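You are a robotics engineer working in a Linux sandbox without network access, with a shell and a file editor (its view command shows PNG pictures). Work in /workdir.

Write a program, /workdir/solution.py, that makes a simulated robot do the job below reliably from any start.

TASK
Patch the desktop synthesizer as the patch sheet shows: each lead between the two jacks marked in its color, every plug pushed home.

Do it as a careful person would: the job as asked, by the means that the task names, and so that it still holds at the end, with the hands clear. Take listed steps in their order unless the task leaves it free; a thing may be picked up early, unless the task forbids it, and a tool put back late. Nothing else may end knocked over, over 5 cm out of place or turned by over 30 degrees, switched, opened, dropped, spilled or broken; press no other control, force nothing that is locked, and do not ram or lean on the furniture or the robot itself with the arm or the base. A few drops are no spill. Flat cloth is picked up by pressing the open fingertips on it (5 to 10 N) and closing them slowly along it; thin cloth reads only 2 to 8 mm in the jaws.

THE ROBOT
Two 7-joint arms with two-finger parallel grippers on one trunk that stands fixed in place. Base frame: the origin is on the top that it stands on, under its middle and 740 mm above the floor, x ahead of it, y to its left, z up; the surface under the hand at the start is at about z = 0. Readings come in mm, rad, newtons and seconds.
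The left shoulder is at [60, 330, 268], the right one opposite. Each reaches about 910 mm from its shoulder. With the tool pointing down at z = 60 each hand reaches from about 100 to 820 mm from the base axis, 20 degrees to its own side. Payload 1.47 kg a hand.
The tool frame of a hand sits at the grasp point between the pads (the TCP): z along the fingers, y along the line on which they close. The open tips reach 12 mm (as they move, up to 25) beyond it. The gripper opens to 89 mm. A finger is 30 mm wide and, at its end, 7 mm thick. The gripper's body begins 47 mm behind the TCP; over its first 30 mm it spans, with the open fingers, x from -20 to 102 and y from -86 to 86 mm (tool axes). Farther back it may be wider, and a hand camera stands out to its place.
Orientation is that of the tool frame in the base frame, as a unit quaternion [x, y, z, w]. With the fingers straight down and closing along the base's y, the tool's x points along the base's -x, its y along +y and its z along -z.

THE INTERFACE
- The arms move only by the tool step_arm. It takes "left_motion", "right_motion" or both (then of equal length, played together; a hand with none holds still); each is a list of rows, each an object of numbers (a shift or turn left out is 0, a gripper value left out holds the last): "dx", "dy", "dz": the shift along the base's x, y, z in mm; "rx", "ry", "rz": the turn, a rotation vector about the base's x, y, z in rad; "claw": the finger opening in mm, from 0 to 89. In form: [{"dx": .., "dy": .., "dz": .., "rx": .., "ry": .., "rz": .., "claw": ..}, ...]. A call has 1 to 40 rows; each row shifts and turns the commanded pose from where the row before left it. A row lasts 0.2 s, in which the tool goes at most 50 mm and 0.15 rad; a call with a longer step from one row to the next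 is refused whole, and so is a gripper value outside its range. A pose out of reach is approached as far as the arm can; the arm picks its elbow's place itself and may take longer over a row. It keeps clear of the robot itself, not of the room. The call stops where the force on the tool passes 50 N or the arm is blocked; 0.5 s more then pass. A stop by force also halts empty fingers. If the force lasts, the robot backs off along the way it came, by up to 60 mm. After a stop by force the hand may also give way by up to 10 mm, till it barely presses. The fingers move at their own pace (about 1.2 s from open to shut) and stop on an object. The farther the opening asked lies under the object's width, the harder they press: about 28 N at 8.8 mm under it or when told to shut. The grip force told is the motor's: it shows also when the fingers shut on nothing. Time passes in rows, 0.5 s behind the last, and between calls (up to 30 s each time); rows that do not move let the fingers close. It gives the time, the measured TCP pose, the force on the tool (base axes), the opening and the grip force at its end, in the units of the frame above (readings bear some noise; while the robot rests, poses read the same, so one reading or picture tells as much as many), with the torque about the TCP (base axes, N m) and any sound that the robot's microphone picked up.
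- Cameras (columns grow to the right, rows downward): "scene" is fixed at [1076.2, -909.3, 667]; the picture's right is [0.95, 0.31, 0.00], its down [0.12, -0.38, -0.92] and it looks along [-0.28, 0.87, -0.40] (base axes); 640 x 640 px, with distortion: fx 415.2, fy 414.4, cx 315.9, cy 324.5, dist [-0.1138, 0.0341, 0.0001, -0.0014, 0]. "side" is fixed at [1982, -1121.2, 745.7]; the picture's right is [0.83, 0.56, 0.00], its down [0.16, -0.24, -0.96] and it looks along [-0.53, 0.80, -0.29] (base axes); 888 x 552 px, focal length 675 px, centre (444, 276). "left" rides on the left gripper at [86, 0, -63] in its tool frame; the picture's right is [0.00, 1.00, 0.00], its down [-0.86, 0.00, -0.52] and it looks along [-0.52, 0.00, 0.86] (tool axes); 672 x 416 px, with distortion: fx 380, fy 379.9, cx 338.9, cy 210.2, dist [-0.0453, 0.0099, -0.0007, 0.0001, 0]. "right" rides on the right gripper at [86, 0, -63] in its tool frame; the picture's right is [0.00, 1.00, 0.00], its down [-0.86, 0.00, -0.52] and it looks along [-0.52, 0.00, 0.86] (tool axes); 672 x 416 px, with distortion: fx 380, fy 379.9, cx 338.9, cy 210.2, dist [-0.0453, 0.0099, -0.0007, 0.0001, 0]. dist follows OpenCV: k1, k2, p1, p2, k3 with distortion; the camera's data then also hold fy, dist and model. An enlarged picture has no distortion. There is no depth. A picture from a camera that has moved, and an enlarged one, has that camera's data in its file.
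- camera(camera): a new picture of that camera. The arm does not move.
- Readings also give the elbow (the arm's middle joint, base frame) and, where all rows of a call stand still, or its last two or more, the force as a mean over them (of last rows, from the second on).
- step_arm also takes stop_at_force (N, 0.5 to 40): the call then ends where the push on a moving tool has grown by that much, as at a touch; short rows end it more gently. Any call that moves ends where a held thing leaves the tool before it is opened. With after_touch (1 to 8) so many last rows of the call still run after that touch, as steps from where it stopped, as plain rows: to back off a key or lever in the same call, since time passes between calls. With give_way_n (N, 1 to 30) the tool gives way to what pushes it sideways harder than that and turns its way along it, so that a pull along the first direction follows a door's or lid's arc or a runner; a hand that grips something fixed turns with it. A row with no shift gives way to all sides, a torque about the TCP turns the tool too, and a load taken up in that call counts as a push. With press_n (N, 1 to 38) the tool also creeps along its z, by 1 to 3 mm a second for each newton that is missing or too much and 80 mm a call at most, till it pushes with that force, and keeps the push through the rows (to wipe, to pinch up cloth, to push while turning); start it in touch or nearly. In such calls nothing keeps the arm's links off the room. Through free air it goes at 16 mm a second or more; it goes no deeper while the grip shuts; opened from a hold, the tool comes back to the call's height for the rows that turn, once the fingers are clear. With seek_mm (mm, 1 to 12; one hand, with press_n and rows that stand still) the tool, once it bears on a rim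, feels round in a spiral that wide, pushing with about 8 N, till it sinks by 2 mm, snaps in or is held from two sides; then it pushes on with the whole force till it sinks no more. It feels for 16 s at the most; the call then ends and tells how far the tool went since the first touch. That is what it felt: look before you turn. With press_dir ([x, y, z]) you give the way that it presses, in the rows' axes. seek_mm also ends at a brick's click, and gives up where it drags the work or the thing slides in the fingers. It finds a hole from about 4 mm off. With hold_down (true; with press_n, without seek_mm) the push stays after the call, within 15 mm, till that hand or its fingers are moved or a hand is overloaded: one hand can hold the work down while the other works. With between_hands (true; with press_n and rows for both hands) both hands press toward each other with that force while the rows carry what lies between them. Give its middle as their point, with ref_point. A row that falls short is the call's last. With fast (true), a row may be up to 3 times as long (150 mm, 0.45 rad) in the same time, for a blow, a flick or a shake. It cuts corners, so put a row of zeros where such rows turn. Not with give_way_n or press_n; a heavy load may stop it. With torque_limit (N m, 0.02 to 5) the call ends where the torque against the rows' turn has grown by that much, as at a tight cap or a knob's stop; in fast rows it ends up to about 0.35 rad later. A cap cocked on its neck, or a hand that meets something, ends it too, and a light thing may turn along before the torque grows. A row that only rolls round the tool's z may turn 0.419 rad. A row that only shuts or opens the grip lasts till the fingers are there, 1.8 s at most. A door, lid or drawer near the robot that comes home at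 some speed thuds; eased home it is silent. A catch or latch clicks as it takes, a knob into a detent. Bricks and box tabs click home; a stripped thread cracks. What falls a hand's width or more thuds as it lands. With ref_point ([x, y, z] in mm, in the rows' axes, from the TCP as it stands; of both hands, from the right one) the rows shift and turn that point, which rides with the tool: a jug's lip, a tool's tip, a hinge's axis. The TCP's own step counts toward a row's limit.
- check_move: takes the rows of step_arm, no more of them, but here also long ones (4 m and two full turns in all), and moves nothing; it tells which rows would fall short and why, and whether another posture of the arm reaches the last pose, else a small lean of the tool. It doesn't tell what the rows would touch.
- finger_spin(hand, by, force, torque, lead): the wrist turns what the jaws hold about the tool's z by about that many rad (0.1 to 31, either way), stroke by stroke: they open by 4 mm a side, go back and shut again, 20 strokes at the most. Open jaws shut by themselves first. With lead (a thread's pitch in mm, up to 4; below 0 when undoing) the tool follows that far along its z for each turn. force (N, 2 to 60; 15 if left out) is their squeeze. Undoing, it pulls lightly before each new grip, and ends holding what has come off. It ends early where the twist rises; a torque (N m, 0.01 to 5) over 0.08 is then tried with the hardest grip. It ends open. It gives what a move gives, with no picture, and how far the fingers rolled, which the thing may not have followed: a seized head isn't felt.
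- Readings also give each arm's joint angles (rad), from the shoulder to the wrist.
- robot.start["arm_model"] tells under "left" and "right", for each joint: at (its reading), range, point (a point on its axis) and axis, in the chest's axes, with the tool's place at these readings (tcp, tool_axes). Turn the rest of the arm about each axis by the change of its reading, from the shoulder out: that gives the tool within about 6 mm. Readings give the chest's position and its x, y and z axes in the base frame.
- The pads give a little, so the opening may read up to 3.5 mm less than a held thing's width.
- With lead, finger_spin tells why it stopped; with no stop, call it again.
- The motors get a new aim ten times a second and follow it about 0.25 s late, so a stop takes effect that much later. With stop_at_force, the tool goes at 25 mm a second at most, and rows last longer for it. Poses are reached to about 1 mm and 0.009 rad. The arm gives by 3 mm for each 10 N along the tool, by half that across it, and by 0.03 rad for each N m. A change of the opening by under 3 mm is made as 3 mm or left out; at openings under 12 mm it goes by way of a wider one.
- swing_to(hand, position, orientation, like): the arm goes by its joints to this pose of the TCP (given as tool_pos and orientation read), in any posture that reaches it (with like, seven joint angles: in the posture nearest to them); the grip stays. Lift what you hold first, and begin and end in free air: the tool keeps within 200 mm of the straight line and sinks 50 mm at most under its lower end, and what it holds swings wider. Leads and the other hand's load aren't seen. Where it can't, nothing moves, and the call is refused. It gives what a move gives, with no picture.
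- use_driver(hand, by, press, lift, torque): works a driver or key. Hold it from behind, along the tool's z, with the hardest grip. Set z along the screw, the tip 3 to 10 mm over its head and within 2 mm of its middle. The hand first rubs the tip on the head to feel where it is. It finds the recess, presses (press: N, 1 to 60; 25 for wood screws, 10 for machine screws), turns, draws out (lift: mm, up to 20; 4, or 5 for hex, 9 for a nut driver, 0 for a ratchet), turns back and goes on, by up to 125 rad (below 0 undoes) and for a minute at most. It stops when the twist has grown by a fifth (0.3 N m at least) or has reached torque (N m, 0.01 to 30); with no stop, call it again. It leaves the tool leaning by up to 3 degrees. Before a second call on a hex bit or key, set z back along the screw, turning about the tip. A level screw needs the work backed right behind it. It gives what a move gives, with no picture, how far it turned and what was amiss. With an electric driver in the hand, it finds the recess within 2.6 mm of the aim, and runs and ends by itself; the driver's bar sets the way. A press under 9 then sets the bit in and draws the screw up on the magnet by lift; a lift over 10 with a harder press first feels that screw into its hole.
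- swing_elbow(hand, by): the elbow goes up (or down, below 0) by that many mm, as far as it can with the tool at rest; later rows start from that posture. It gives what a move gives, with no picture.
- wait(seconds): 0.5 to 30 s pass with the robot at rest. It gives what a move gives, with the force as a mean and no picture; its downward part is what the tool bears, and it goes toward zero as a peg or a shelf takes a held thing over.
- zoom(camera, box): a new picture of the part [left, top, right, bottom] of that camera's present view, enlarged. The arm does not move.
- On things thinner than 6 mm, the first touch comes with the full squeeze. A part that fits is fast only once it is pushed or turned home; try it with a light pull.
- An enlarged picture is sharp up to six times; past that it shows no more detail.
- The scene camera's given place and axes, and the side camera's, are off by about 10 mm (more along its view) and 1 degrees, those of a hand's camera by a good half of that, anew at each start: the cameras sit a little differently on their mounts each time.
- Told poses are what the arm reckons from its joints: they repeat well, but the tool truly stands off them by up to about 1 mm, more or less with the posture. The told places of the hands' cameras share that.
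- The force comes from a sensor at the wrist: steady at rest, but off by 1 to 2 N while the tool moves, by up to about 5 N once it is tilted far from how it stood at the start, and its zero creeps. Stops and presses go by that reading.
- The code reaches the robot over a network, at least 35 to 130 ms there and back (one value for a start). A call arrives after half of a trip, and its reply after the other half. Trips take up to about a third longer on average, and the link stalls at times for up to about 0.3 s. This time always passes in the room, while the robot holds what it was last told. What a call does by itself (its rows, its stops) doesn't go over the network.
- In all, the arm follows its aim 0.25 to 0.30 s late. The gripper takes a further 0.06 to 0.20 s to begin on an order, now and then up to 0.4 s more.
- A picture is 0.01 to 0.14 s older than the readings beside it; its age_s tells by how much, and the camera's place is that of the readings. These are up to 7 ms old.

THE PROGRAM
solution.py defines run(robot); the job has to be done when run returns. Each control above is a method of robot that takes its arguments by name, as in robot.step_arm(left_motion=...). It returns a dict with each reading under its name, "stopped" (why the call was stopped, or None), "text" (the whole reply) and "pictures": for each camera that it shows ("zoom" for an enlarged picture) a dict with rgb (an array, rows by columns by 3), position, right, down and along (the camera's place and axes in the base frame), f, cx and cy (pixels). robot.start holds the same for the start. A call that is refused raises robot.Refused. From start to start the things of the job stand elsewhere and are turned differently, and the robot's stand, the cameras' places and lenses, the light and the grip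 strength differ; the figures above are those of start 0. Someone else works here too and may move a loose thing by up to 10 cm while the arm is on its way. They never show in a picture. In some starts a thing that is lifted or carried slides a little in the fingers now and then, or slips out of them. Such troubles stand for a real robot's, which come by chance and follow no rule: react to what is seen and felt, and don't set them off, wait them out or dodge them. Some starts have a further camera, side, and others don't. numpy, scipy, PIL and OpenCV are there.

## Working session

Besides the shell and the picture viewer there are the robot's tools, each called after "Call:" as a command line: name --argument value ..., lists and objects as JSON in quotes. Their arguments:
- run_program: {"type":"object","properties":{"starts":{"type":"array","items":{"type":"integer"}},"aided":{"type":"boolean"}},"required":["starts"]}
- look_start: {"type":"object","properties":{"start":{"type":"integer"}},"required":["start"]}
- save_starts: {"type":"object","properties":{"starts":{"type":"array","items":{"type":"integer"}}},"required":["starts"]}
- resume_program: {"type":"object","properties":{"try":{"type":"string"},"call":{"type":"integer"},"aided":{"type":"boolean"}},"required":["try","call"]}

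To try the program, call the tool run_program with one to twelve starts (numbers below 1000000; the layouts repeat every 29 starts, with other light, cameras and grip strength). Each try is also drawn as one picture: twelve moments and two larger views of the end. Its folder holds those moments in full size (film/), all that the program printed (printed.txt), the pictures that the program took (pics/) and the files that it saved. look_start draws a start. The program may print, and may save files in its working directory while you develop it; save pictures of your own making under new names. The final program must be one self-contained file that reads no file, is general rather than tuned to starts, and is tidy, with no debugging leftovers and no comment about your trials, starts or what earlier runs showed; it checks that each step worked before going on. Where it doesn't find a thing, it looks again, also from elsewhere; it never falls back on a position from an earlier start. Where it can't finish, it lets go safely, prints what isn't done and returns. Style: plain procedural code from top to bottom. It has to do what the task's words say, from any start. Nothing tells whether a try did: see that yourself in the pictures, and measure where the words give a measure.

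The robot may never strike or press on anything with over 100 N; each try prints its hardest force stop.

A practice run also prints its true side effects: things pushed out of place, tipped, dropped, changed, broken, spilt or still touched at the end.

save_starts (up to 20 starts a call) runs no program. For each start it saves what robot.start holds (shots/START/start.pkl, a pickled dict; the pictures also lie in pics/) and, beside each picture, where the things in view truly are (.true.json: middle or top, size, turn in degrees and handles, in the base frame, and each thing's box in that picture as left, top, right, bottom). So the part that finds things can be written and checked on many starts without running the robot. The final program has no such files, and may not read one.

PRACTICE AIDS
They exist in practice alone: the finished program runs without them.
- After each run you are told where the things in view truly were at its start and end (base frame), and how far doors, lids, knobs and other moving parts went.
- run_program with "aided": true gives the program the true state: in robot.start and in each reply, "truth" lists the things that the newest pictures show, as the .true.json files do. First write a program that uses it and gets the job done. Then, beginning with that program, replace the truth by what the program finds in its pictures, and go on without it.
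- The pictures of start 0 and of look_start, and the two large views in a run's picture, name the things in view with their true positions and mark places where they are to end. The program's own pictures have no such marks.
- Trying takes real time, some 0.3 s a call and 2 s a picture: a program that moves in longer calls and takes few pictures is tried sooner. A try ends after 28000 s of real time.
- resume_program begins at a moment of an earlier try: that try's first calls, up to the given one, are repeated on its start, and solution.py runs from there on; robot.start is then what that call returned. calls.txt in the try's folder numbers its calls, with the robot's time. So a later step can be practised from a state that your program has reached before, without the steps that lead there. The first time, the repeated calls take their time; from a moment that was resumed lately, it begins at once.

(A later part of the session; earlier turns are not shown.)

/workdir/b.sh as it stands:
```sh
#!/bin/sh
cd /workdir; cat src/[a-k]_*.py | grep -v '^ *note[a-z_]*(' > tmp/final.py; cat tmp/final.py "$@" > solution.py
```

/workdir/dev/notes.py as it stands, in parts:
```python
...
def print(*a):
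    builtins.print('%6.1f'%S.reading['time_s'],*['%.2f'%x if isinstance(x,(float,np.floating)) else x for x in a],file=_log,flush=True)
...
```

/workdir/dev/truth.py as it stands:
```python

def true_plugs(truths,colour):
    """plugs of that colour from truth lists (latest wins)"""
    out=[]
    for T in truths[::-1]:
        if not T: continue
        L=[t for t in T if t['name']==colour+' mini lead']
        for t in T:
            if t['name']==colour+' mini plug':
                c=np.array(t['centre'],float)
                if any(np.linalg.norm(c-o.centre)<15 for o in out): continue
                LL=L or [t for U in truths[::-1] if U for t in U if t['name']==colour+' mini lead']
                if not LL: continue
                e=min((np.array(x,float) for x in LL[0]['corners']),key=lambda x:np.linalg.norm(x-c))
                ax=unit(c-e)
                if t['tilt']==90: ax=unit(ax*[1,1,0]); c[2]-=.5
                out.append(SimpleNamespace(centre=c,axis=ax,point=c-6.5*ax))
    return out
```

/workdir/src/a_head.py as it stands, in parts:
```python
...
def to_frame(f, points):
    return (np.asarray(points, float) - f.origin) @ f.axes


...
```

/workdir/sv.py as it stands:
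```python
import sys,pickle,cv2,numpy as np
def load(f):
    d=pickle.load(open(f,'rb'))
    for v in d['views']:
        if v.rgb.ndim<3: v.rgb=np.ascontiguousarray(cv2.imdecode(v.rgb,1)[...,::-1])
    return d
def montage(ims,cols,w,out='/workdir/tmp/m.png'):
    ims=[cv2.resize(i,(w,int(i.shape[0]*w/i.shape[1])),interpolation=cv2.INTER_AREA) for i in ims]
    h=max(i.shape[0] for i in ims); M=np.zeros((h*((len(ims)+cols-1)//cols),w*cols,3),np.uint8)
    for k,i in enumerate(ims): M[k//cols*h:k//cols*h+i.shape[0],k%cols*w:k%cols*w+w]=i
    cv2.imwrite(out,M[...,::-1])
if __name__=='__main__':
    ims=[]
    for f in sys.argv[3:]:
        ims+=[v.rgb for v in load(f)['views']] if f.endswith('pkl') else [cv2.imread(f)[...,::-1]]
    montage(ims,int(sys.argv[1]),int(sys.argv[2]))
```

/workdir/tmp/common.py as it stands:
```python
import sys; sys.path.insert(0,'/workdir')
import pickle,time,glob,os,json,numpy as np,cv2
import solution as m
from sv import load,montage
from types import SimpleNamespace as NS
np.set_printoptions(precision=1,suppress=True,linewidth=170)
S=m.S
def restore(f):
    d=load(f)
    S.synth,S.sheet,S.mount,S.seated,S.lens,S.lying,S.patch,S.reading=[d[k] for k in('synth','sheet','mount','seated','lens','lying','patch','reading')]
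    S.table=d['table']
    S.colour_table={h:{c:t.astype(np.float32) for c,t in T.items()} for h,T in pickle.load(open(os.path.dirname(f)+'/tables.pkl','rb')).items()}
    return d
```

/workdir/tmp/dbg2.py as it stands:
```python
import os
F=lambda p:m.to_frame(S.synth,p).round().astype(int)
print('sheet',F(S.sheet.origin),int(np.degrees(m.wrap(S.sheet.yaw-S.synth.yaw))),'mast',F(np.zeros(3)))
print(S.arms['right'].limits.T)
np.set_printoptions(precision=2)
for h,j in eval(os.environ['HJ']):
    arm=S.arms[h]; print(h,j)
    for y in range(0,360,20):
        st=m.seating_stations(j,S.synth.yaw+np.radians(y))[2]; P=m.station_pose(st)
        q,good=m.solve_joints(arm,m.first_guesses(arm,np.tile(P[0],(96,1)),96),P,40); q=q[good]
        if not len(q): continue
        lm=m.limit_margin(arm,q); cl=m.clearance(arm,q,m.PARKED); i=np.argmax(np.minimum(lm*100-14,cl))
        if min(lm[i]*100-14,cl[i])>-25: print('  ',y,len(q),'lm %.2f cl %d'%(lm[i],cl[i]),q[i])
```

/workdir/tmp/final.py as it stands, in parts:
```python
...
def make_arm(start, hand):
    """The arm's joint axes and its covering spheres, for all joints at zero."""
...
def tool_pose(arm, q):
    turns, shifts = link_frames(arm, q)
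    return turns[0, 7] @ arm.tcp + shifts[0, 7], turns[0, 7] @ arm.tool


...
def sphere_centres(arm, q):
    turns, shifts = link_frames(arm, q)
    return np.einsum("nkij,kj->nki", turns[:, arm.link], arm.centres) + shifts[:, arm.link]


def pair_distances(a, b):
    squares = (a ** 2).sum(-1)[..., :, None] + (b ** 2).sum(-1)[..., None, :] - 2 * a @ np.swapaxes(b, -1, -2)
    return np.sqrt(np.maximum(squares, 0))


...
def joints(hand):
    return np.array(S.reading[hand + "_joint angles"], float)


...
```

View /workdir/tmp/m.png

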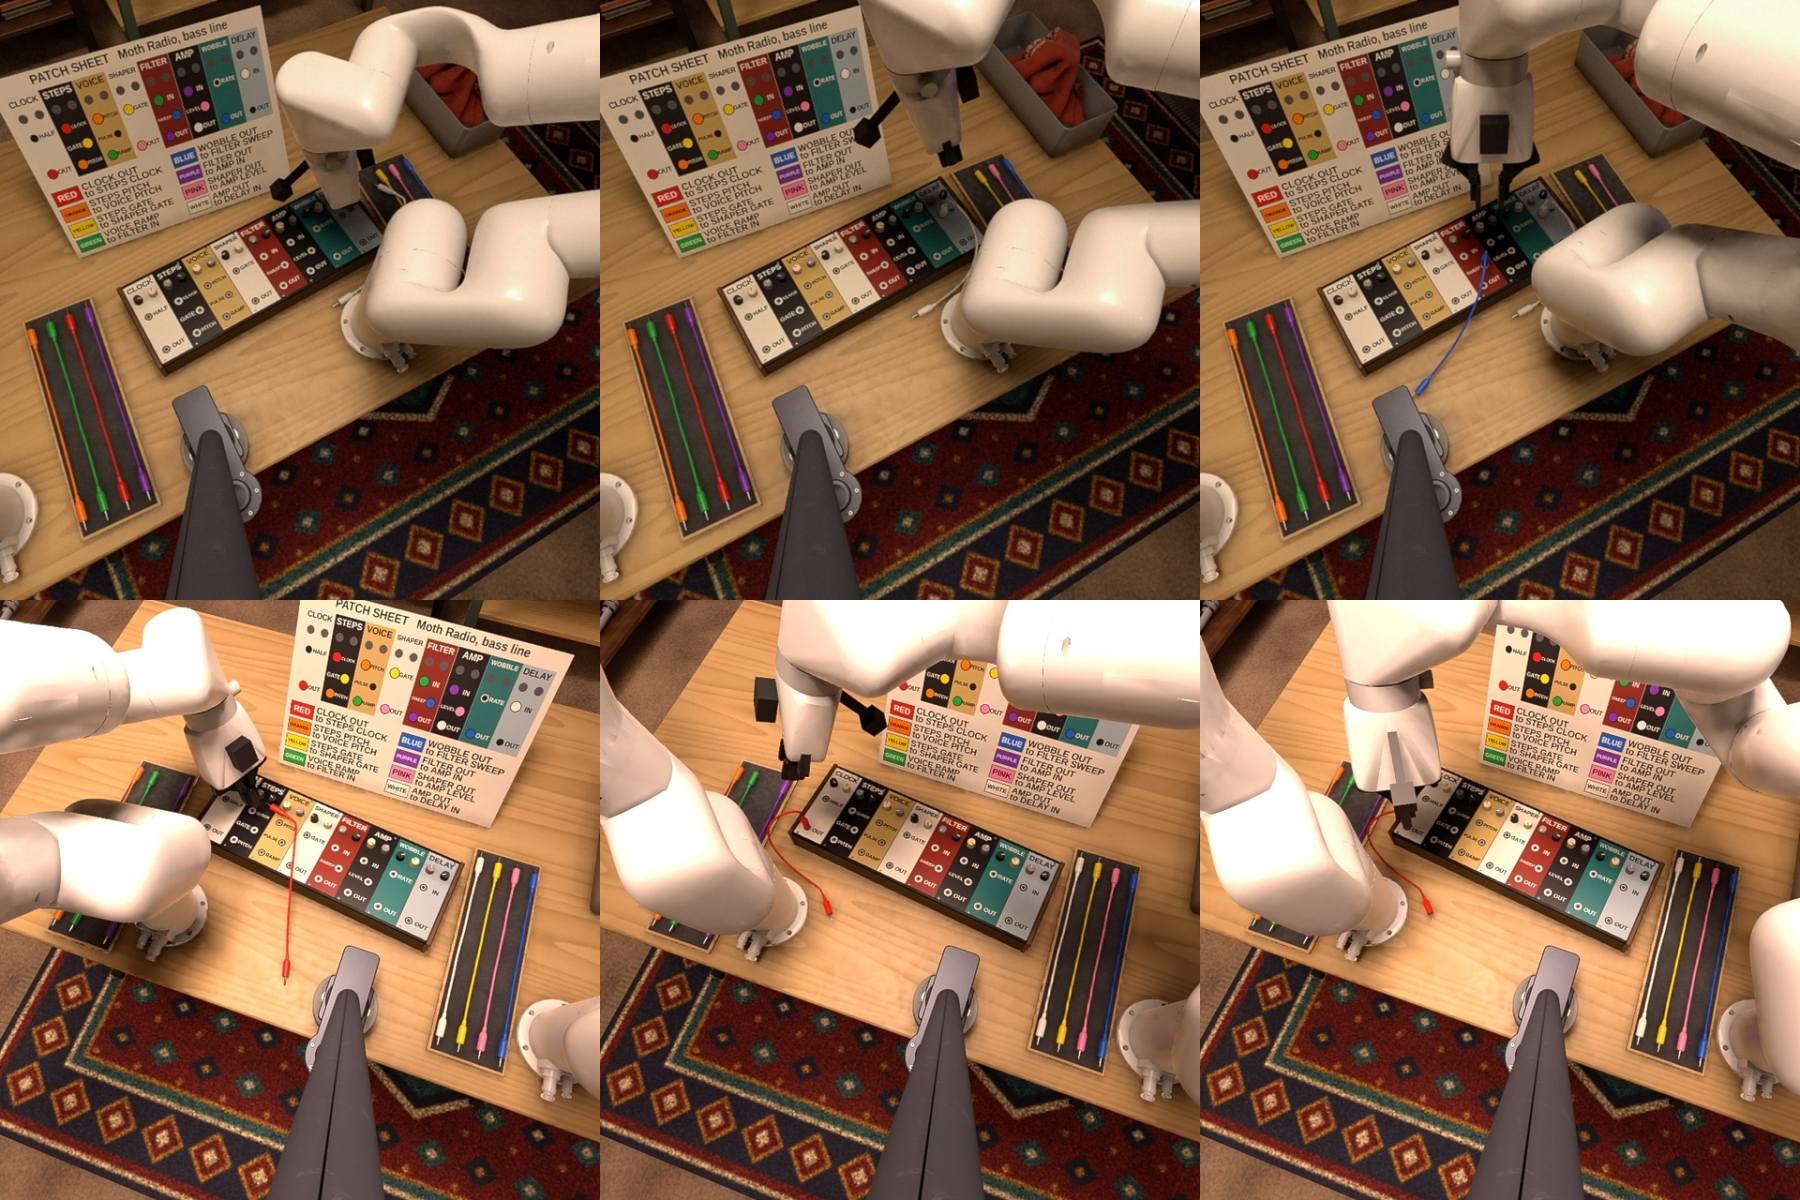

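```bash
cd /workdir; sed -n '/ 664.6/,/ 776.5/p' runs/023_start4/log.txt | cut -c1-170 | tr -s ' '; ./b.sh dev/truth.py; DBG=white F=dbg2.py HJ="[('right',18),('left',18),('left',17),('right',11)]" python3 tmp/t8.py 1 | cut -c1-30 | tr -s ' ' | tr '\n' '|'; python3 sv.py 4 450 runs/023_start4/views/0430_plug.pkl
```

```text
 664.6 found red 0.95 [-106.3 -157.3 -40.5] [ 0.8 -0.6 0.2]
 664.6 plan red move right 2.35 roll -0.3 [array([ -14., -164.])]
 679.5 refused it found no way there; nothing moved [ 0.6 0.5 0.9 1.3 -0.3 1.3 -1.9] [ 0.5 0.8 1.2 1.4 -0.4 1.4 -2. ]
 680.5 refused it found no way there; nothing moved [ 0.6 0.7 1. 1.4 -0.3 1.4 -1.9] [ 0.5 0.8 1.2 1.4 -0.4 1.4 -2. ]
 681.4 refused it found no way there; nothing moved [ 0.6 0.7 1.1 1.4 -0.3 1.4 -2. ] [ 0.5 0.8 1.2 1.4 -0.4 1.4 -2. ]
 682.3 refused it found no way there; nothing moved [ 0.6 0.7 1.1 1.4 -0.3 1.4 -2. ] [ 0.4 1.1 1.5 1.4 -0.6 1.5 -2.1]
 682.3 refused it found no way there; nothing moved [ 0.6 0.7 1.1 1.4 -0.3 1.4 -2. ] [ 0.5 0.9 1.3 1.4 -0.5 1.4 -2. ]
 682.3 refused it found no way there; nothing moved [ 0.6 0.7 1.1 1.4 -0.3 1.4 -2. ] [ 0.5 0.8 1.2 1.4 -0.4 1.4 -2. ]
 683.2 refused it found no way there; nothing moved [ 0.6 0.7 1.1 1.4 -0.3 1.4 -2. ] [ 0.5 0.9 1.3 1.4 -0.5 1.4 -2. ]
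 684.0 refused it found no way there; nothing moved [ 0.6 0.7 1.1 1.4 -0.3 1.4 -2. ] [ 0.5 0.9 1.3 1.4 -0.5 1.4 -2. ]
 684.0 refused it found no way there; nothing moved [ 0.6 0.7 1.1 1.4 -0.3 1.4 -2. ] [ 0.5 0.8 1.2 1.4 -0.4 1.4 -2. ]
 684.9 refused it found no way there; nothing moved [ 0.6 0.7 1.1 1.4 -0.3 1.4 -2. ] [ 0.5 0.9 1.3 1.4 -0.5 1.4 -2. ]
 685.7 refused it found no way there; nothing moved [ 0.6 0.7 1.1 1.4 -0.3 1.4 -2. ] [ 0.4 1.1 1.5 1.4 -0.6 1.5 -2.1]
 685.7 refused it found no way there; nothing moved [ 0.6 0.7 1.1 1.4 -0.3 1.4 -2. ] [ 0.5 0.9 1.3 1.4 -0.5 1.4 -2. ]
 686.6 refused it found no way there; nothing moved [ 0.6 0.7 1.1 1.4 -0.3 1.4 -2. ] [ 0.5 0.9 1.3 1.4 -0.5 1.4 -2. ]
 687.5 refused it found no way there; nothing moved [ 0.6 0.7 1.1 1.4 -0.3 1.4 -2. ] [ 0.4 1.1 1.5 1.4 -0.6 1.5 -2.1]
 688.3 refused it found no way there; nothing moved [ 0.6 0.7 1.1 1.4 -0.3 1.4 -2. ] [ 0.5 0.9 1.3 1.4 -0.5 1.4 -2. ]
 688.3 refused it found no way there; nothing moved [ 0.6 0.7 1.1 1.4 -0.3 1.4 -2. ] [ 0.5 0.8 1.2 1.4 -0.4 1.4 -2. ]
 688.3 refused it found no way there; nothing moved [ 0.6 0.7 1.1 1.4 -0.3 1.4 -2. ] [ 0.6 0.8 1.2 1.4 -0.4 1.4 -2. ]
 689.2 refused it found no way there; nothing moved [ 0.6 0.7 1.1 1.4 -0.3 1.4 -2. ] [ 0.5 0.8 1.2 1.4 -0.4 1.4 -2. ]
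 690.0 refused it found no way there; nothing moved [ 0.6 0.7 1.1 1.4 -0.3 1.4 -2. ] [ 0.5 0.9 1.3 1.4 -0.5 1.4 -2. ]
 690.0 refused it found no way there; nothing moved [ 0.6 0.7 1.1 1.4 -0.3 1.4 -2. ] [ 0.5 0.8 1.2 1.4 -0.4 1.4 -2. ]
 690.9 refused it found no way there; nothing moved [ 0.6 0.7 1.1 1.4 -0.3 1.4 -2. ] [ 0.5 0.9 1.3 1.4 -0.5 1.4 -2. ]
 691.8 refused it found no way there; nothing moved [ 0.6 0.7 1.1 1.4 -0.3 1.4 -2. ] [ 0.4 1.1 1.5 1.4 -0.6 1.5 -2.1]
 691.8 refused it found no way there; nothing moved [ 0.6 0.7 1.1 1.4 -0.3 1.4 -2. ] [ 0.5 0.9 1.3 1.4 -0.5 1.4 -2. ]
 691.8 refused it found no way there; nothing moved [ 0.6 0.7 1.1 1.4 -0.3 1.4 -2. ] [ 0.5 0.8 1.2 1.4 -0.4 1.4 -2. ]
 692.7 refused it found no way there; nothing moved [ 0.6 0.7 1.1 1.4 -0.3 1.4 -2. ] [ 0.5 0.9 1.3 1.4 -0.5 1.4 -2. ]
 693.6 refused it found no way there; nothing moved [ 0.6 0.7 1.1 1.4 -0.3 1.4 -2. ] [ 0.5 0.9 1.3 1.4 -0.5 1.4 -2. ]
 693.6 refused it found no way there; nothing moved [ 0.6 0.7 1.1 1.4 -0.3 1.4 -2. ] [ 0.5 0.8 1.2 1.4 -0.4 1.4 -2. ]
 694.4 refused it found no way there; nothing moved [ 0.6 0.7 1.1 1.4 -0.3 1.4 -2. ] [ 0.5 0.9 1.3 1.4 -0.5 1.4 -2. ]
 695.3 refused it found no way there; nothing moved [ 0.6 0.7 1.1 1.4 -0.3 1.4 -2. ] [ 0.4 1.1 1.5 1.4 -0.6 1.5 -2.1]
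 695.3 refused it found no way there; nothing moved [ 0.6 0.7 1.1 1.4 -0.3 1.4 -2. ] [ 0.5 0.9 1.3 1.4 -0.5 1.4 -2. ]
 696.1 refused it found no way there; nothing moved [ 0.6 0.7 1.1 1.4 -0.3 1.4 -2. ] [ 0.5 0.9 1.3 1.4 -0.5 1.4 -2. ]
 697.0 refused it found no way there; nothing moved [ 0.6 0.7 1.1 1.4 -0.3 1.4 -2. ] [ 0.4 1.1 1.5 1.4 -0.6 1.5 -2.1]
 697.8 refused it found no way there; nothing moved [ 0.6 0.7 1.1 1.4 -0.3 1.4 -2. ] [ 0.5 0.9 1.3 1.4 -0.5 1.4 -2. ]
 697.8 refused it found no way there; nothing moved [ 0.6 0.7 1.1 1.4 -0.3 1.4 -2. ] [ 0.5 0.8 1.2 1.4 -0.4 1.4 -2. ]
 697.8 refused it found no way there; nothing moved [ 0.6 0.7 1.1 1.4 -0.3 1.4 -2. ] [ 0.6 0.8 1.2 1.4 -0.4 1.4 -2. ]
 698.8 refused it found no way there; nothing moved [ 0.6 0.7 1.1 1.4 -0.3 1.4 -2. ] [ 0.5 0.8 1.2 1.4 -0.4 1.4 -2. ]
 699.6 refused it found no way there; nothing moved [ 0.6 0.7 1.1 1.4 -0.3 1.4 -2. ] [ 0.5 0.9 1.3 1.4 -0.5 1.4 -2. ]
 699.6 refused it found no way there; nothing moved [ 0.6 0.7 1.1 1.4 -0.3 1.4 -2. ] [ 0.5 0.8 1.2 1.4 -0.4 1.4 -2. ]
 700.5 refused it found no way there; nothing moved [ 0.6 0.7 1.1 1.4 -0.3 1.4 -2. ] [ 0.5 0.9 1.3 1.4 -0.5 1.4 -2. ]
 701.3 refused it found no way there; nothing moved [ 0.6 0.7 1.1 1.4 -0.3 1.4 -2. ] [ 0.4 1.1 1.5 1.4 -0.6 1.5 -2.1]
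 701.3 refused it found no way there; nothing moved [ 0.6 0.7 1.1 1.4 -0.3 1.4 -2. ] [ 0.5 0.9 1.3 1.4 -0.5 1.4 -2. ]
 701.3 refused it found no way there; nothing moved [ 0.6 0.7 1.1 1.4 -0.3 1.4 -2. ] [ 0.5 0.8 1.2 1.4 -0.4 1.4 -2. ]
 702.2 refused it found no way there; nothing moved [ 0.6 0.7 1.1 1.4 -0.3 1.4 -2. ] [ 0.5 0.9 1.3 1.4 -0.5 1.4 -2. ]
 703.0 refused it found no way there; nothing moved [ 0.6 0.7 1.1 1.4 -0.3 1.4 -2. ] [ 0.5 0.9 1.3 1.4 -0.5 1.4 -2. ]
 703.0 refused it found no way there; nothing moved [ 0.6 0.7 1.1 1.4 -0.3 1.4 -2. ] [ 0.5 0.8 1.2 1.4 -0.4 1.4 -2. ]
 703.9 refused it found no way there; nothing moved [ 0.6 0.7 1.1 1.4 -0.3 1.4 -2. ] [ 0.5 0.9 1.3 1.4 -0.5 1.4 -2. ]
 704.8 refused it found no way there; nothing moved [ 0.6 0.7 1.1 1.4 -0.3 1.4 -2. ] [ 0.4 1.1 1.5 1.4 -0.6 1.5 -2.1]
 704.8 refused it found no way there; nothing moved [ 0.6 0.7 1.1 1.4 -0.3 1.4 -2. ] [ 0.5 0.9 1.3 1.4 -0.5 1.4 -2. ]
 705.6 refused it found no way there; nothing moved [ 0.6 0.7 1.1 1.4 -0.3 1.4 -2. ] [ 0.5 0.9 1.3 1.4 -0.5 1.4 -2. ]
 706.5 refused it found no way there; nothing moved [ 0.6 0.7 1.1 1.4 -0.3 1.4 -2. ] [ 0.4 1.1 1.5 1.4 -0.6 1.5 -2.1]
 707.3 The red lead: no free way for the right arm
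 707.3 == fail_red 1 real 1754 cpu 61
 724.3 found red 0.91 [-106.2 -158.2 -42.6] [ 0.8 -0.6 0.2]
 724.3 plan red move right 2.36 roll -0.3 [array([ -14., -164.])]
 730.6 refused it found no way there; nothing moved [ 0.5 0.9 1.2 1.1 -0.4 1.6 -1.5] [ 0.4 1.1 1.5 1.4 -0.6 1.5 -2.1]
 731.7 refused it found no way there; nothing moved [ 0.5 1. 1.3 1.3 -0.5 1.6 -1.8] [ 0.4 1.1 1.5 1.4 -0.6 1.5 -2.1]
 731.7 refused it found no way there; nothing moved [ 0.5 1. 1.3 1.3 -0.5 1.6 -1.8] [ 0.5 1. 1.4 1.4 -0.5 1.5 -1.9]
 732.8 refused it found no way there; nothing moved [ 0.5 1. 1.4 1.4 -0.5 1.5 -1.9] [ 0.4 1.1 1.5 1.4 -0.6 1.5 -2.1]
 739.6 seen 0.98 [-106.7 -157.6 -42.4] yaw -37 dip -17 off 0 err [-0.6 -0.8 -0.5] 9 deg
 739.6 then move right 2.49 roll -0.3 [array([ -14., -164.])]
 773.0 picked F [-0.8 0.5 -0.4] w0.0
 773.0 The red lead: the fingers hold no plug (0.0 mm)
 773.0 == fail_red 1 real 1920 cpu 64
 776.5 plan orange l j5 3.9 t68 r0 yaw 160 H 470 rest [ 16 -178 -41] -60
start 1 feet [-530.5 -140.4 1|sheet [-50 163 -50] -7 mast [-|[[-3.1 -2. -3.1 -0.1 -3.1 -1.| [ 3.1 2.1 3.1 3.2 3.1 3.|right 18| 0 75 lm 0.20 cl 4 [ 0.34 -0| 20 77 lm 0.29 cl 1 [ 0.54 -| 40 78 lm 0.35 cl -1 [ 0.71 | 60 81 lm 0.37 cl -5 [-2.56 | 80 85 lm 0.37 cl -4 [-0.77 | 100 87 lm 0.36 cl -2 [ 0.73| 120 85 lm 0.29 cl -4 [-0.44| 140 83 lm 0.23 cl -4 [-0.71| 160 79 lm 0.17 cl 2 [ 0.75 | 180 74 lm 0.37 cl 4 [-0.2 | 200 2 lm 0.33 cl 5 [ 0.32 -| 220 1 lm 0.20 cl 8 [ 2.24 | 240 1 lm 0.00 cl -4 [ 2.81 | 340 66 lm 0.17 cl 0 [ 1.57 |left 18| 120 62 lm 0.77 cl -4 [-1.61| 140 56 lm 0.70 cl -4 [ 0.71| 160 53 lm 0.25 cl 2 [ 0.7 | 180 78 lm 0.29 cl 4 [ 0.47 | 200 90 lm 0.54 cl 5 [ 0.51 | 220 53 lm 0.76 cl 8 [ 0.62 | 240 61 lm 0.76 cl -17 [ 0.7|left 17| 80 73 lm 0.68 cl 8 [-1.57 -| 100 67 lm 0.77 cl 8 [-1.42 | 120 62 lm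 1.03 cl 8 [ 0.67 | 140 56 lm 0.62 cl 8 [ 0.64 | 160 56 lm 0.41 cl 8 [ 0.95 | 180 87 lm 0.44 cl 8 [ 0.35 | 200 92 lm 0.23 cl 7 [ 1.5 | 220 54 lm 0.87 cl -18 [ 0.5|right 11| 0 1 lm 0.32 cl 8 [-0.01 -0.| 20 53 lm 0.04 cl -10 [-0.18| 40 74 lm 0.21 cl 8 [ 2.35 | 60 77 lm 0.24 cl 8 [ 2.71 | 80 77 lm 0.26 cl 8 [ 0.36 -| 100 80 lm 0.30 cl 8 [ 0.45 | 120 84 lm 0.31 cl 8 [ 0.58 | 140 86 lm 0.30 cl 8 [ 0.7 | 160 85 lm 0.26 cl 8 [ 0.82 | 180 85 lm 0.23 cl 8 [ 1.48 | 200 79 lm 0.19 cl 8 [ 1.91 | 220 53 lm 0.32 cl 8 [ 0.55 | 240 1 lm 0.31 cl 8 [ 1.09 -| 260 1 lm 0.08 cl 1 [ 2.98 | 280 1 lm 0.00 cl -22 [ 3.05|
```

View /workdir/tmp/m.png

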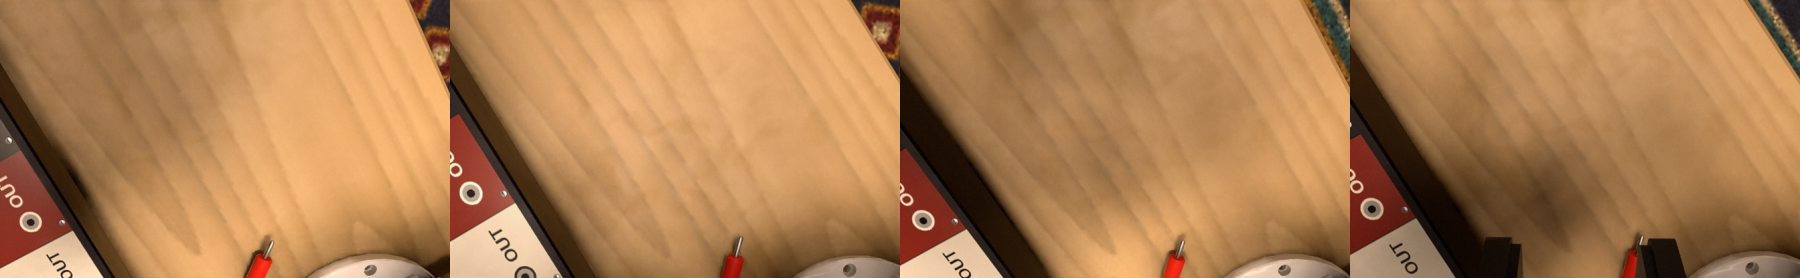

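```bash
cd /workdir; cat > tmp/k2.py <<'EOF'
from common import *
d=restore('../runs/023_start4/views/0739_plug.pkl'); st=pickle.load(open('/workdir/shots/4/start.pkl','rb'))
S.arms={h:m.make_arm(st,h) for h in m.HANDS}; arm=S.arms['right']; o=S.arms['left']
print(m.joints('left'),m.joints('right'))
O=m.sphere_centres(o,m.joints('left'))[0]; M=np.array(m.MAST_SPHERES,float)
for q in ([0.6,0.7,1.1,1.4,-0.3,1.4,-2.],[0.5,0.8,1.2,1.4,-0.4,1.4,-2.],[.5,1,1.3,1.3,-.5,1.6,-1.8],[.5,1,1.4,1.4,-.5,1.5,-1.9],[0.4,1.1,1.5,1.4,-0.6,1.5,-2.1],m.joints('right')):
    C=m.sphere_centres(arm,np.array(q))[0]
    a=m.pair_distances(C,O)-o.radius-arm.radius[:,None]; b=m.pair_distances(C,M[:,:3])-M[:,3]-arm.radius[:,None]
    print('other %d link %d/%d mast %d link %d z%d'%(a.min(),arm.link[a.min(1).argmin()],o.link[a.min(0).argmin()],b.min(),arm.link[b.min(1).argmin()],M[b.min(0).argmin(),2]),m.to_frame(S.synth,m.tool_pose(arm,np.array(q))[0]))
EOF
cd tmp; python3 k2.py; cd ..; grep -n "" runs/023_start4/calls.txt | awk '$0 ~ /7[3-7][0-9]\.[0-9]/' | cut -c1-200 | head -24; grep -c refused runs/02[0-3]*/log.txt; grep -l check_move runs/*/calls.txt | head -3
```

```text
[ 0.8 -0.1 -1.7  1.7  0.1  1.4 -0. ] [ 0.8  1.   1.1  0.8 -0.6  1.8 -2. ]
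other 24 link 7/1 mast 182 link 2 z315 [-118.7 -130.9  200.6]
other 47 link 7/1 mast 187 link 2 z315 [-123.   -96.9  186.9]
other 62 link 7/1 mast 186 link 2 z280 [-101.5  -87.6  156.1]
other 13 link 7/1 mast 179 link 7 z315 [-103.6 -153.3  177.1]
other 46 link 7/1 mast 190 link 2 z280 [-112.8 -110.2  177.7]
other 59 link 7/1 mast 163 link 2 z315 [-151.6  -65.2  189.5]
603:603 730.6 s swing_to
604:604 731.7 s swing_to
605:605 732.8 s step_arm
606:606 733.6 s step_arm
607:607 735.4 s step_arm
608:608 736.5 s wait
609:609 736.5 s zoom
610:610 738.5 s step_arm
611:611 739.6 s wait
612:612 739.6 s zoom
613:613 742.2 s step_arm
614:614 743.2 s wait
615:615 744.2 s step_arm
616:616 745.0 s step_arm
617:617 745.8 s step_arm
618:618 746.6 s step_arm
619:619 747.4 s step_arm
620:620 748.2 s step_arm
621:621 749.0 s step_arm
622:622 749.8 s step_arm
623:623 758.4 s step_arm
624:624 765.4 s step_arm
625:625 766.2 s step_arm
626:626 767.0 s step_arm
runs/020_start0/log.txt:0
runs/020_start1/log.txt:0
runs/020_start2/log.txt:0
runs/020_start4/log.txt:0
runs/021_start0/log.txt:0
runs/021_start2/log.txt:0
runs/022_start2/log.txt:0
runs/022_start5/log.txt:0
runs/022_start7/log.txt:0
runs/023_start1/log.txt:0
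runs/023_start4/log.txt:57
runs/023_start5/log.txt:0
runs/003_start0/calls.txt
```

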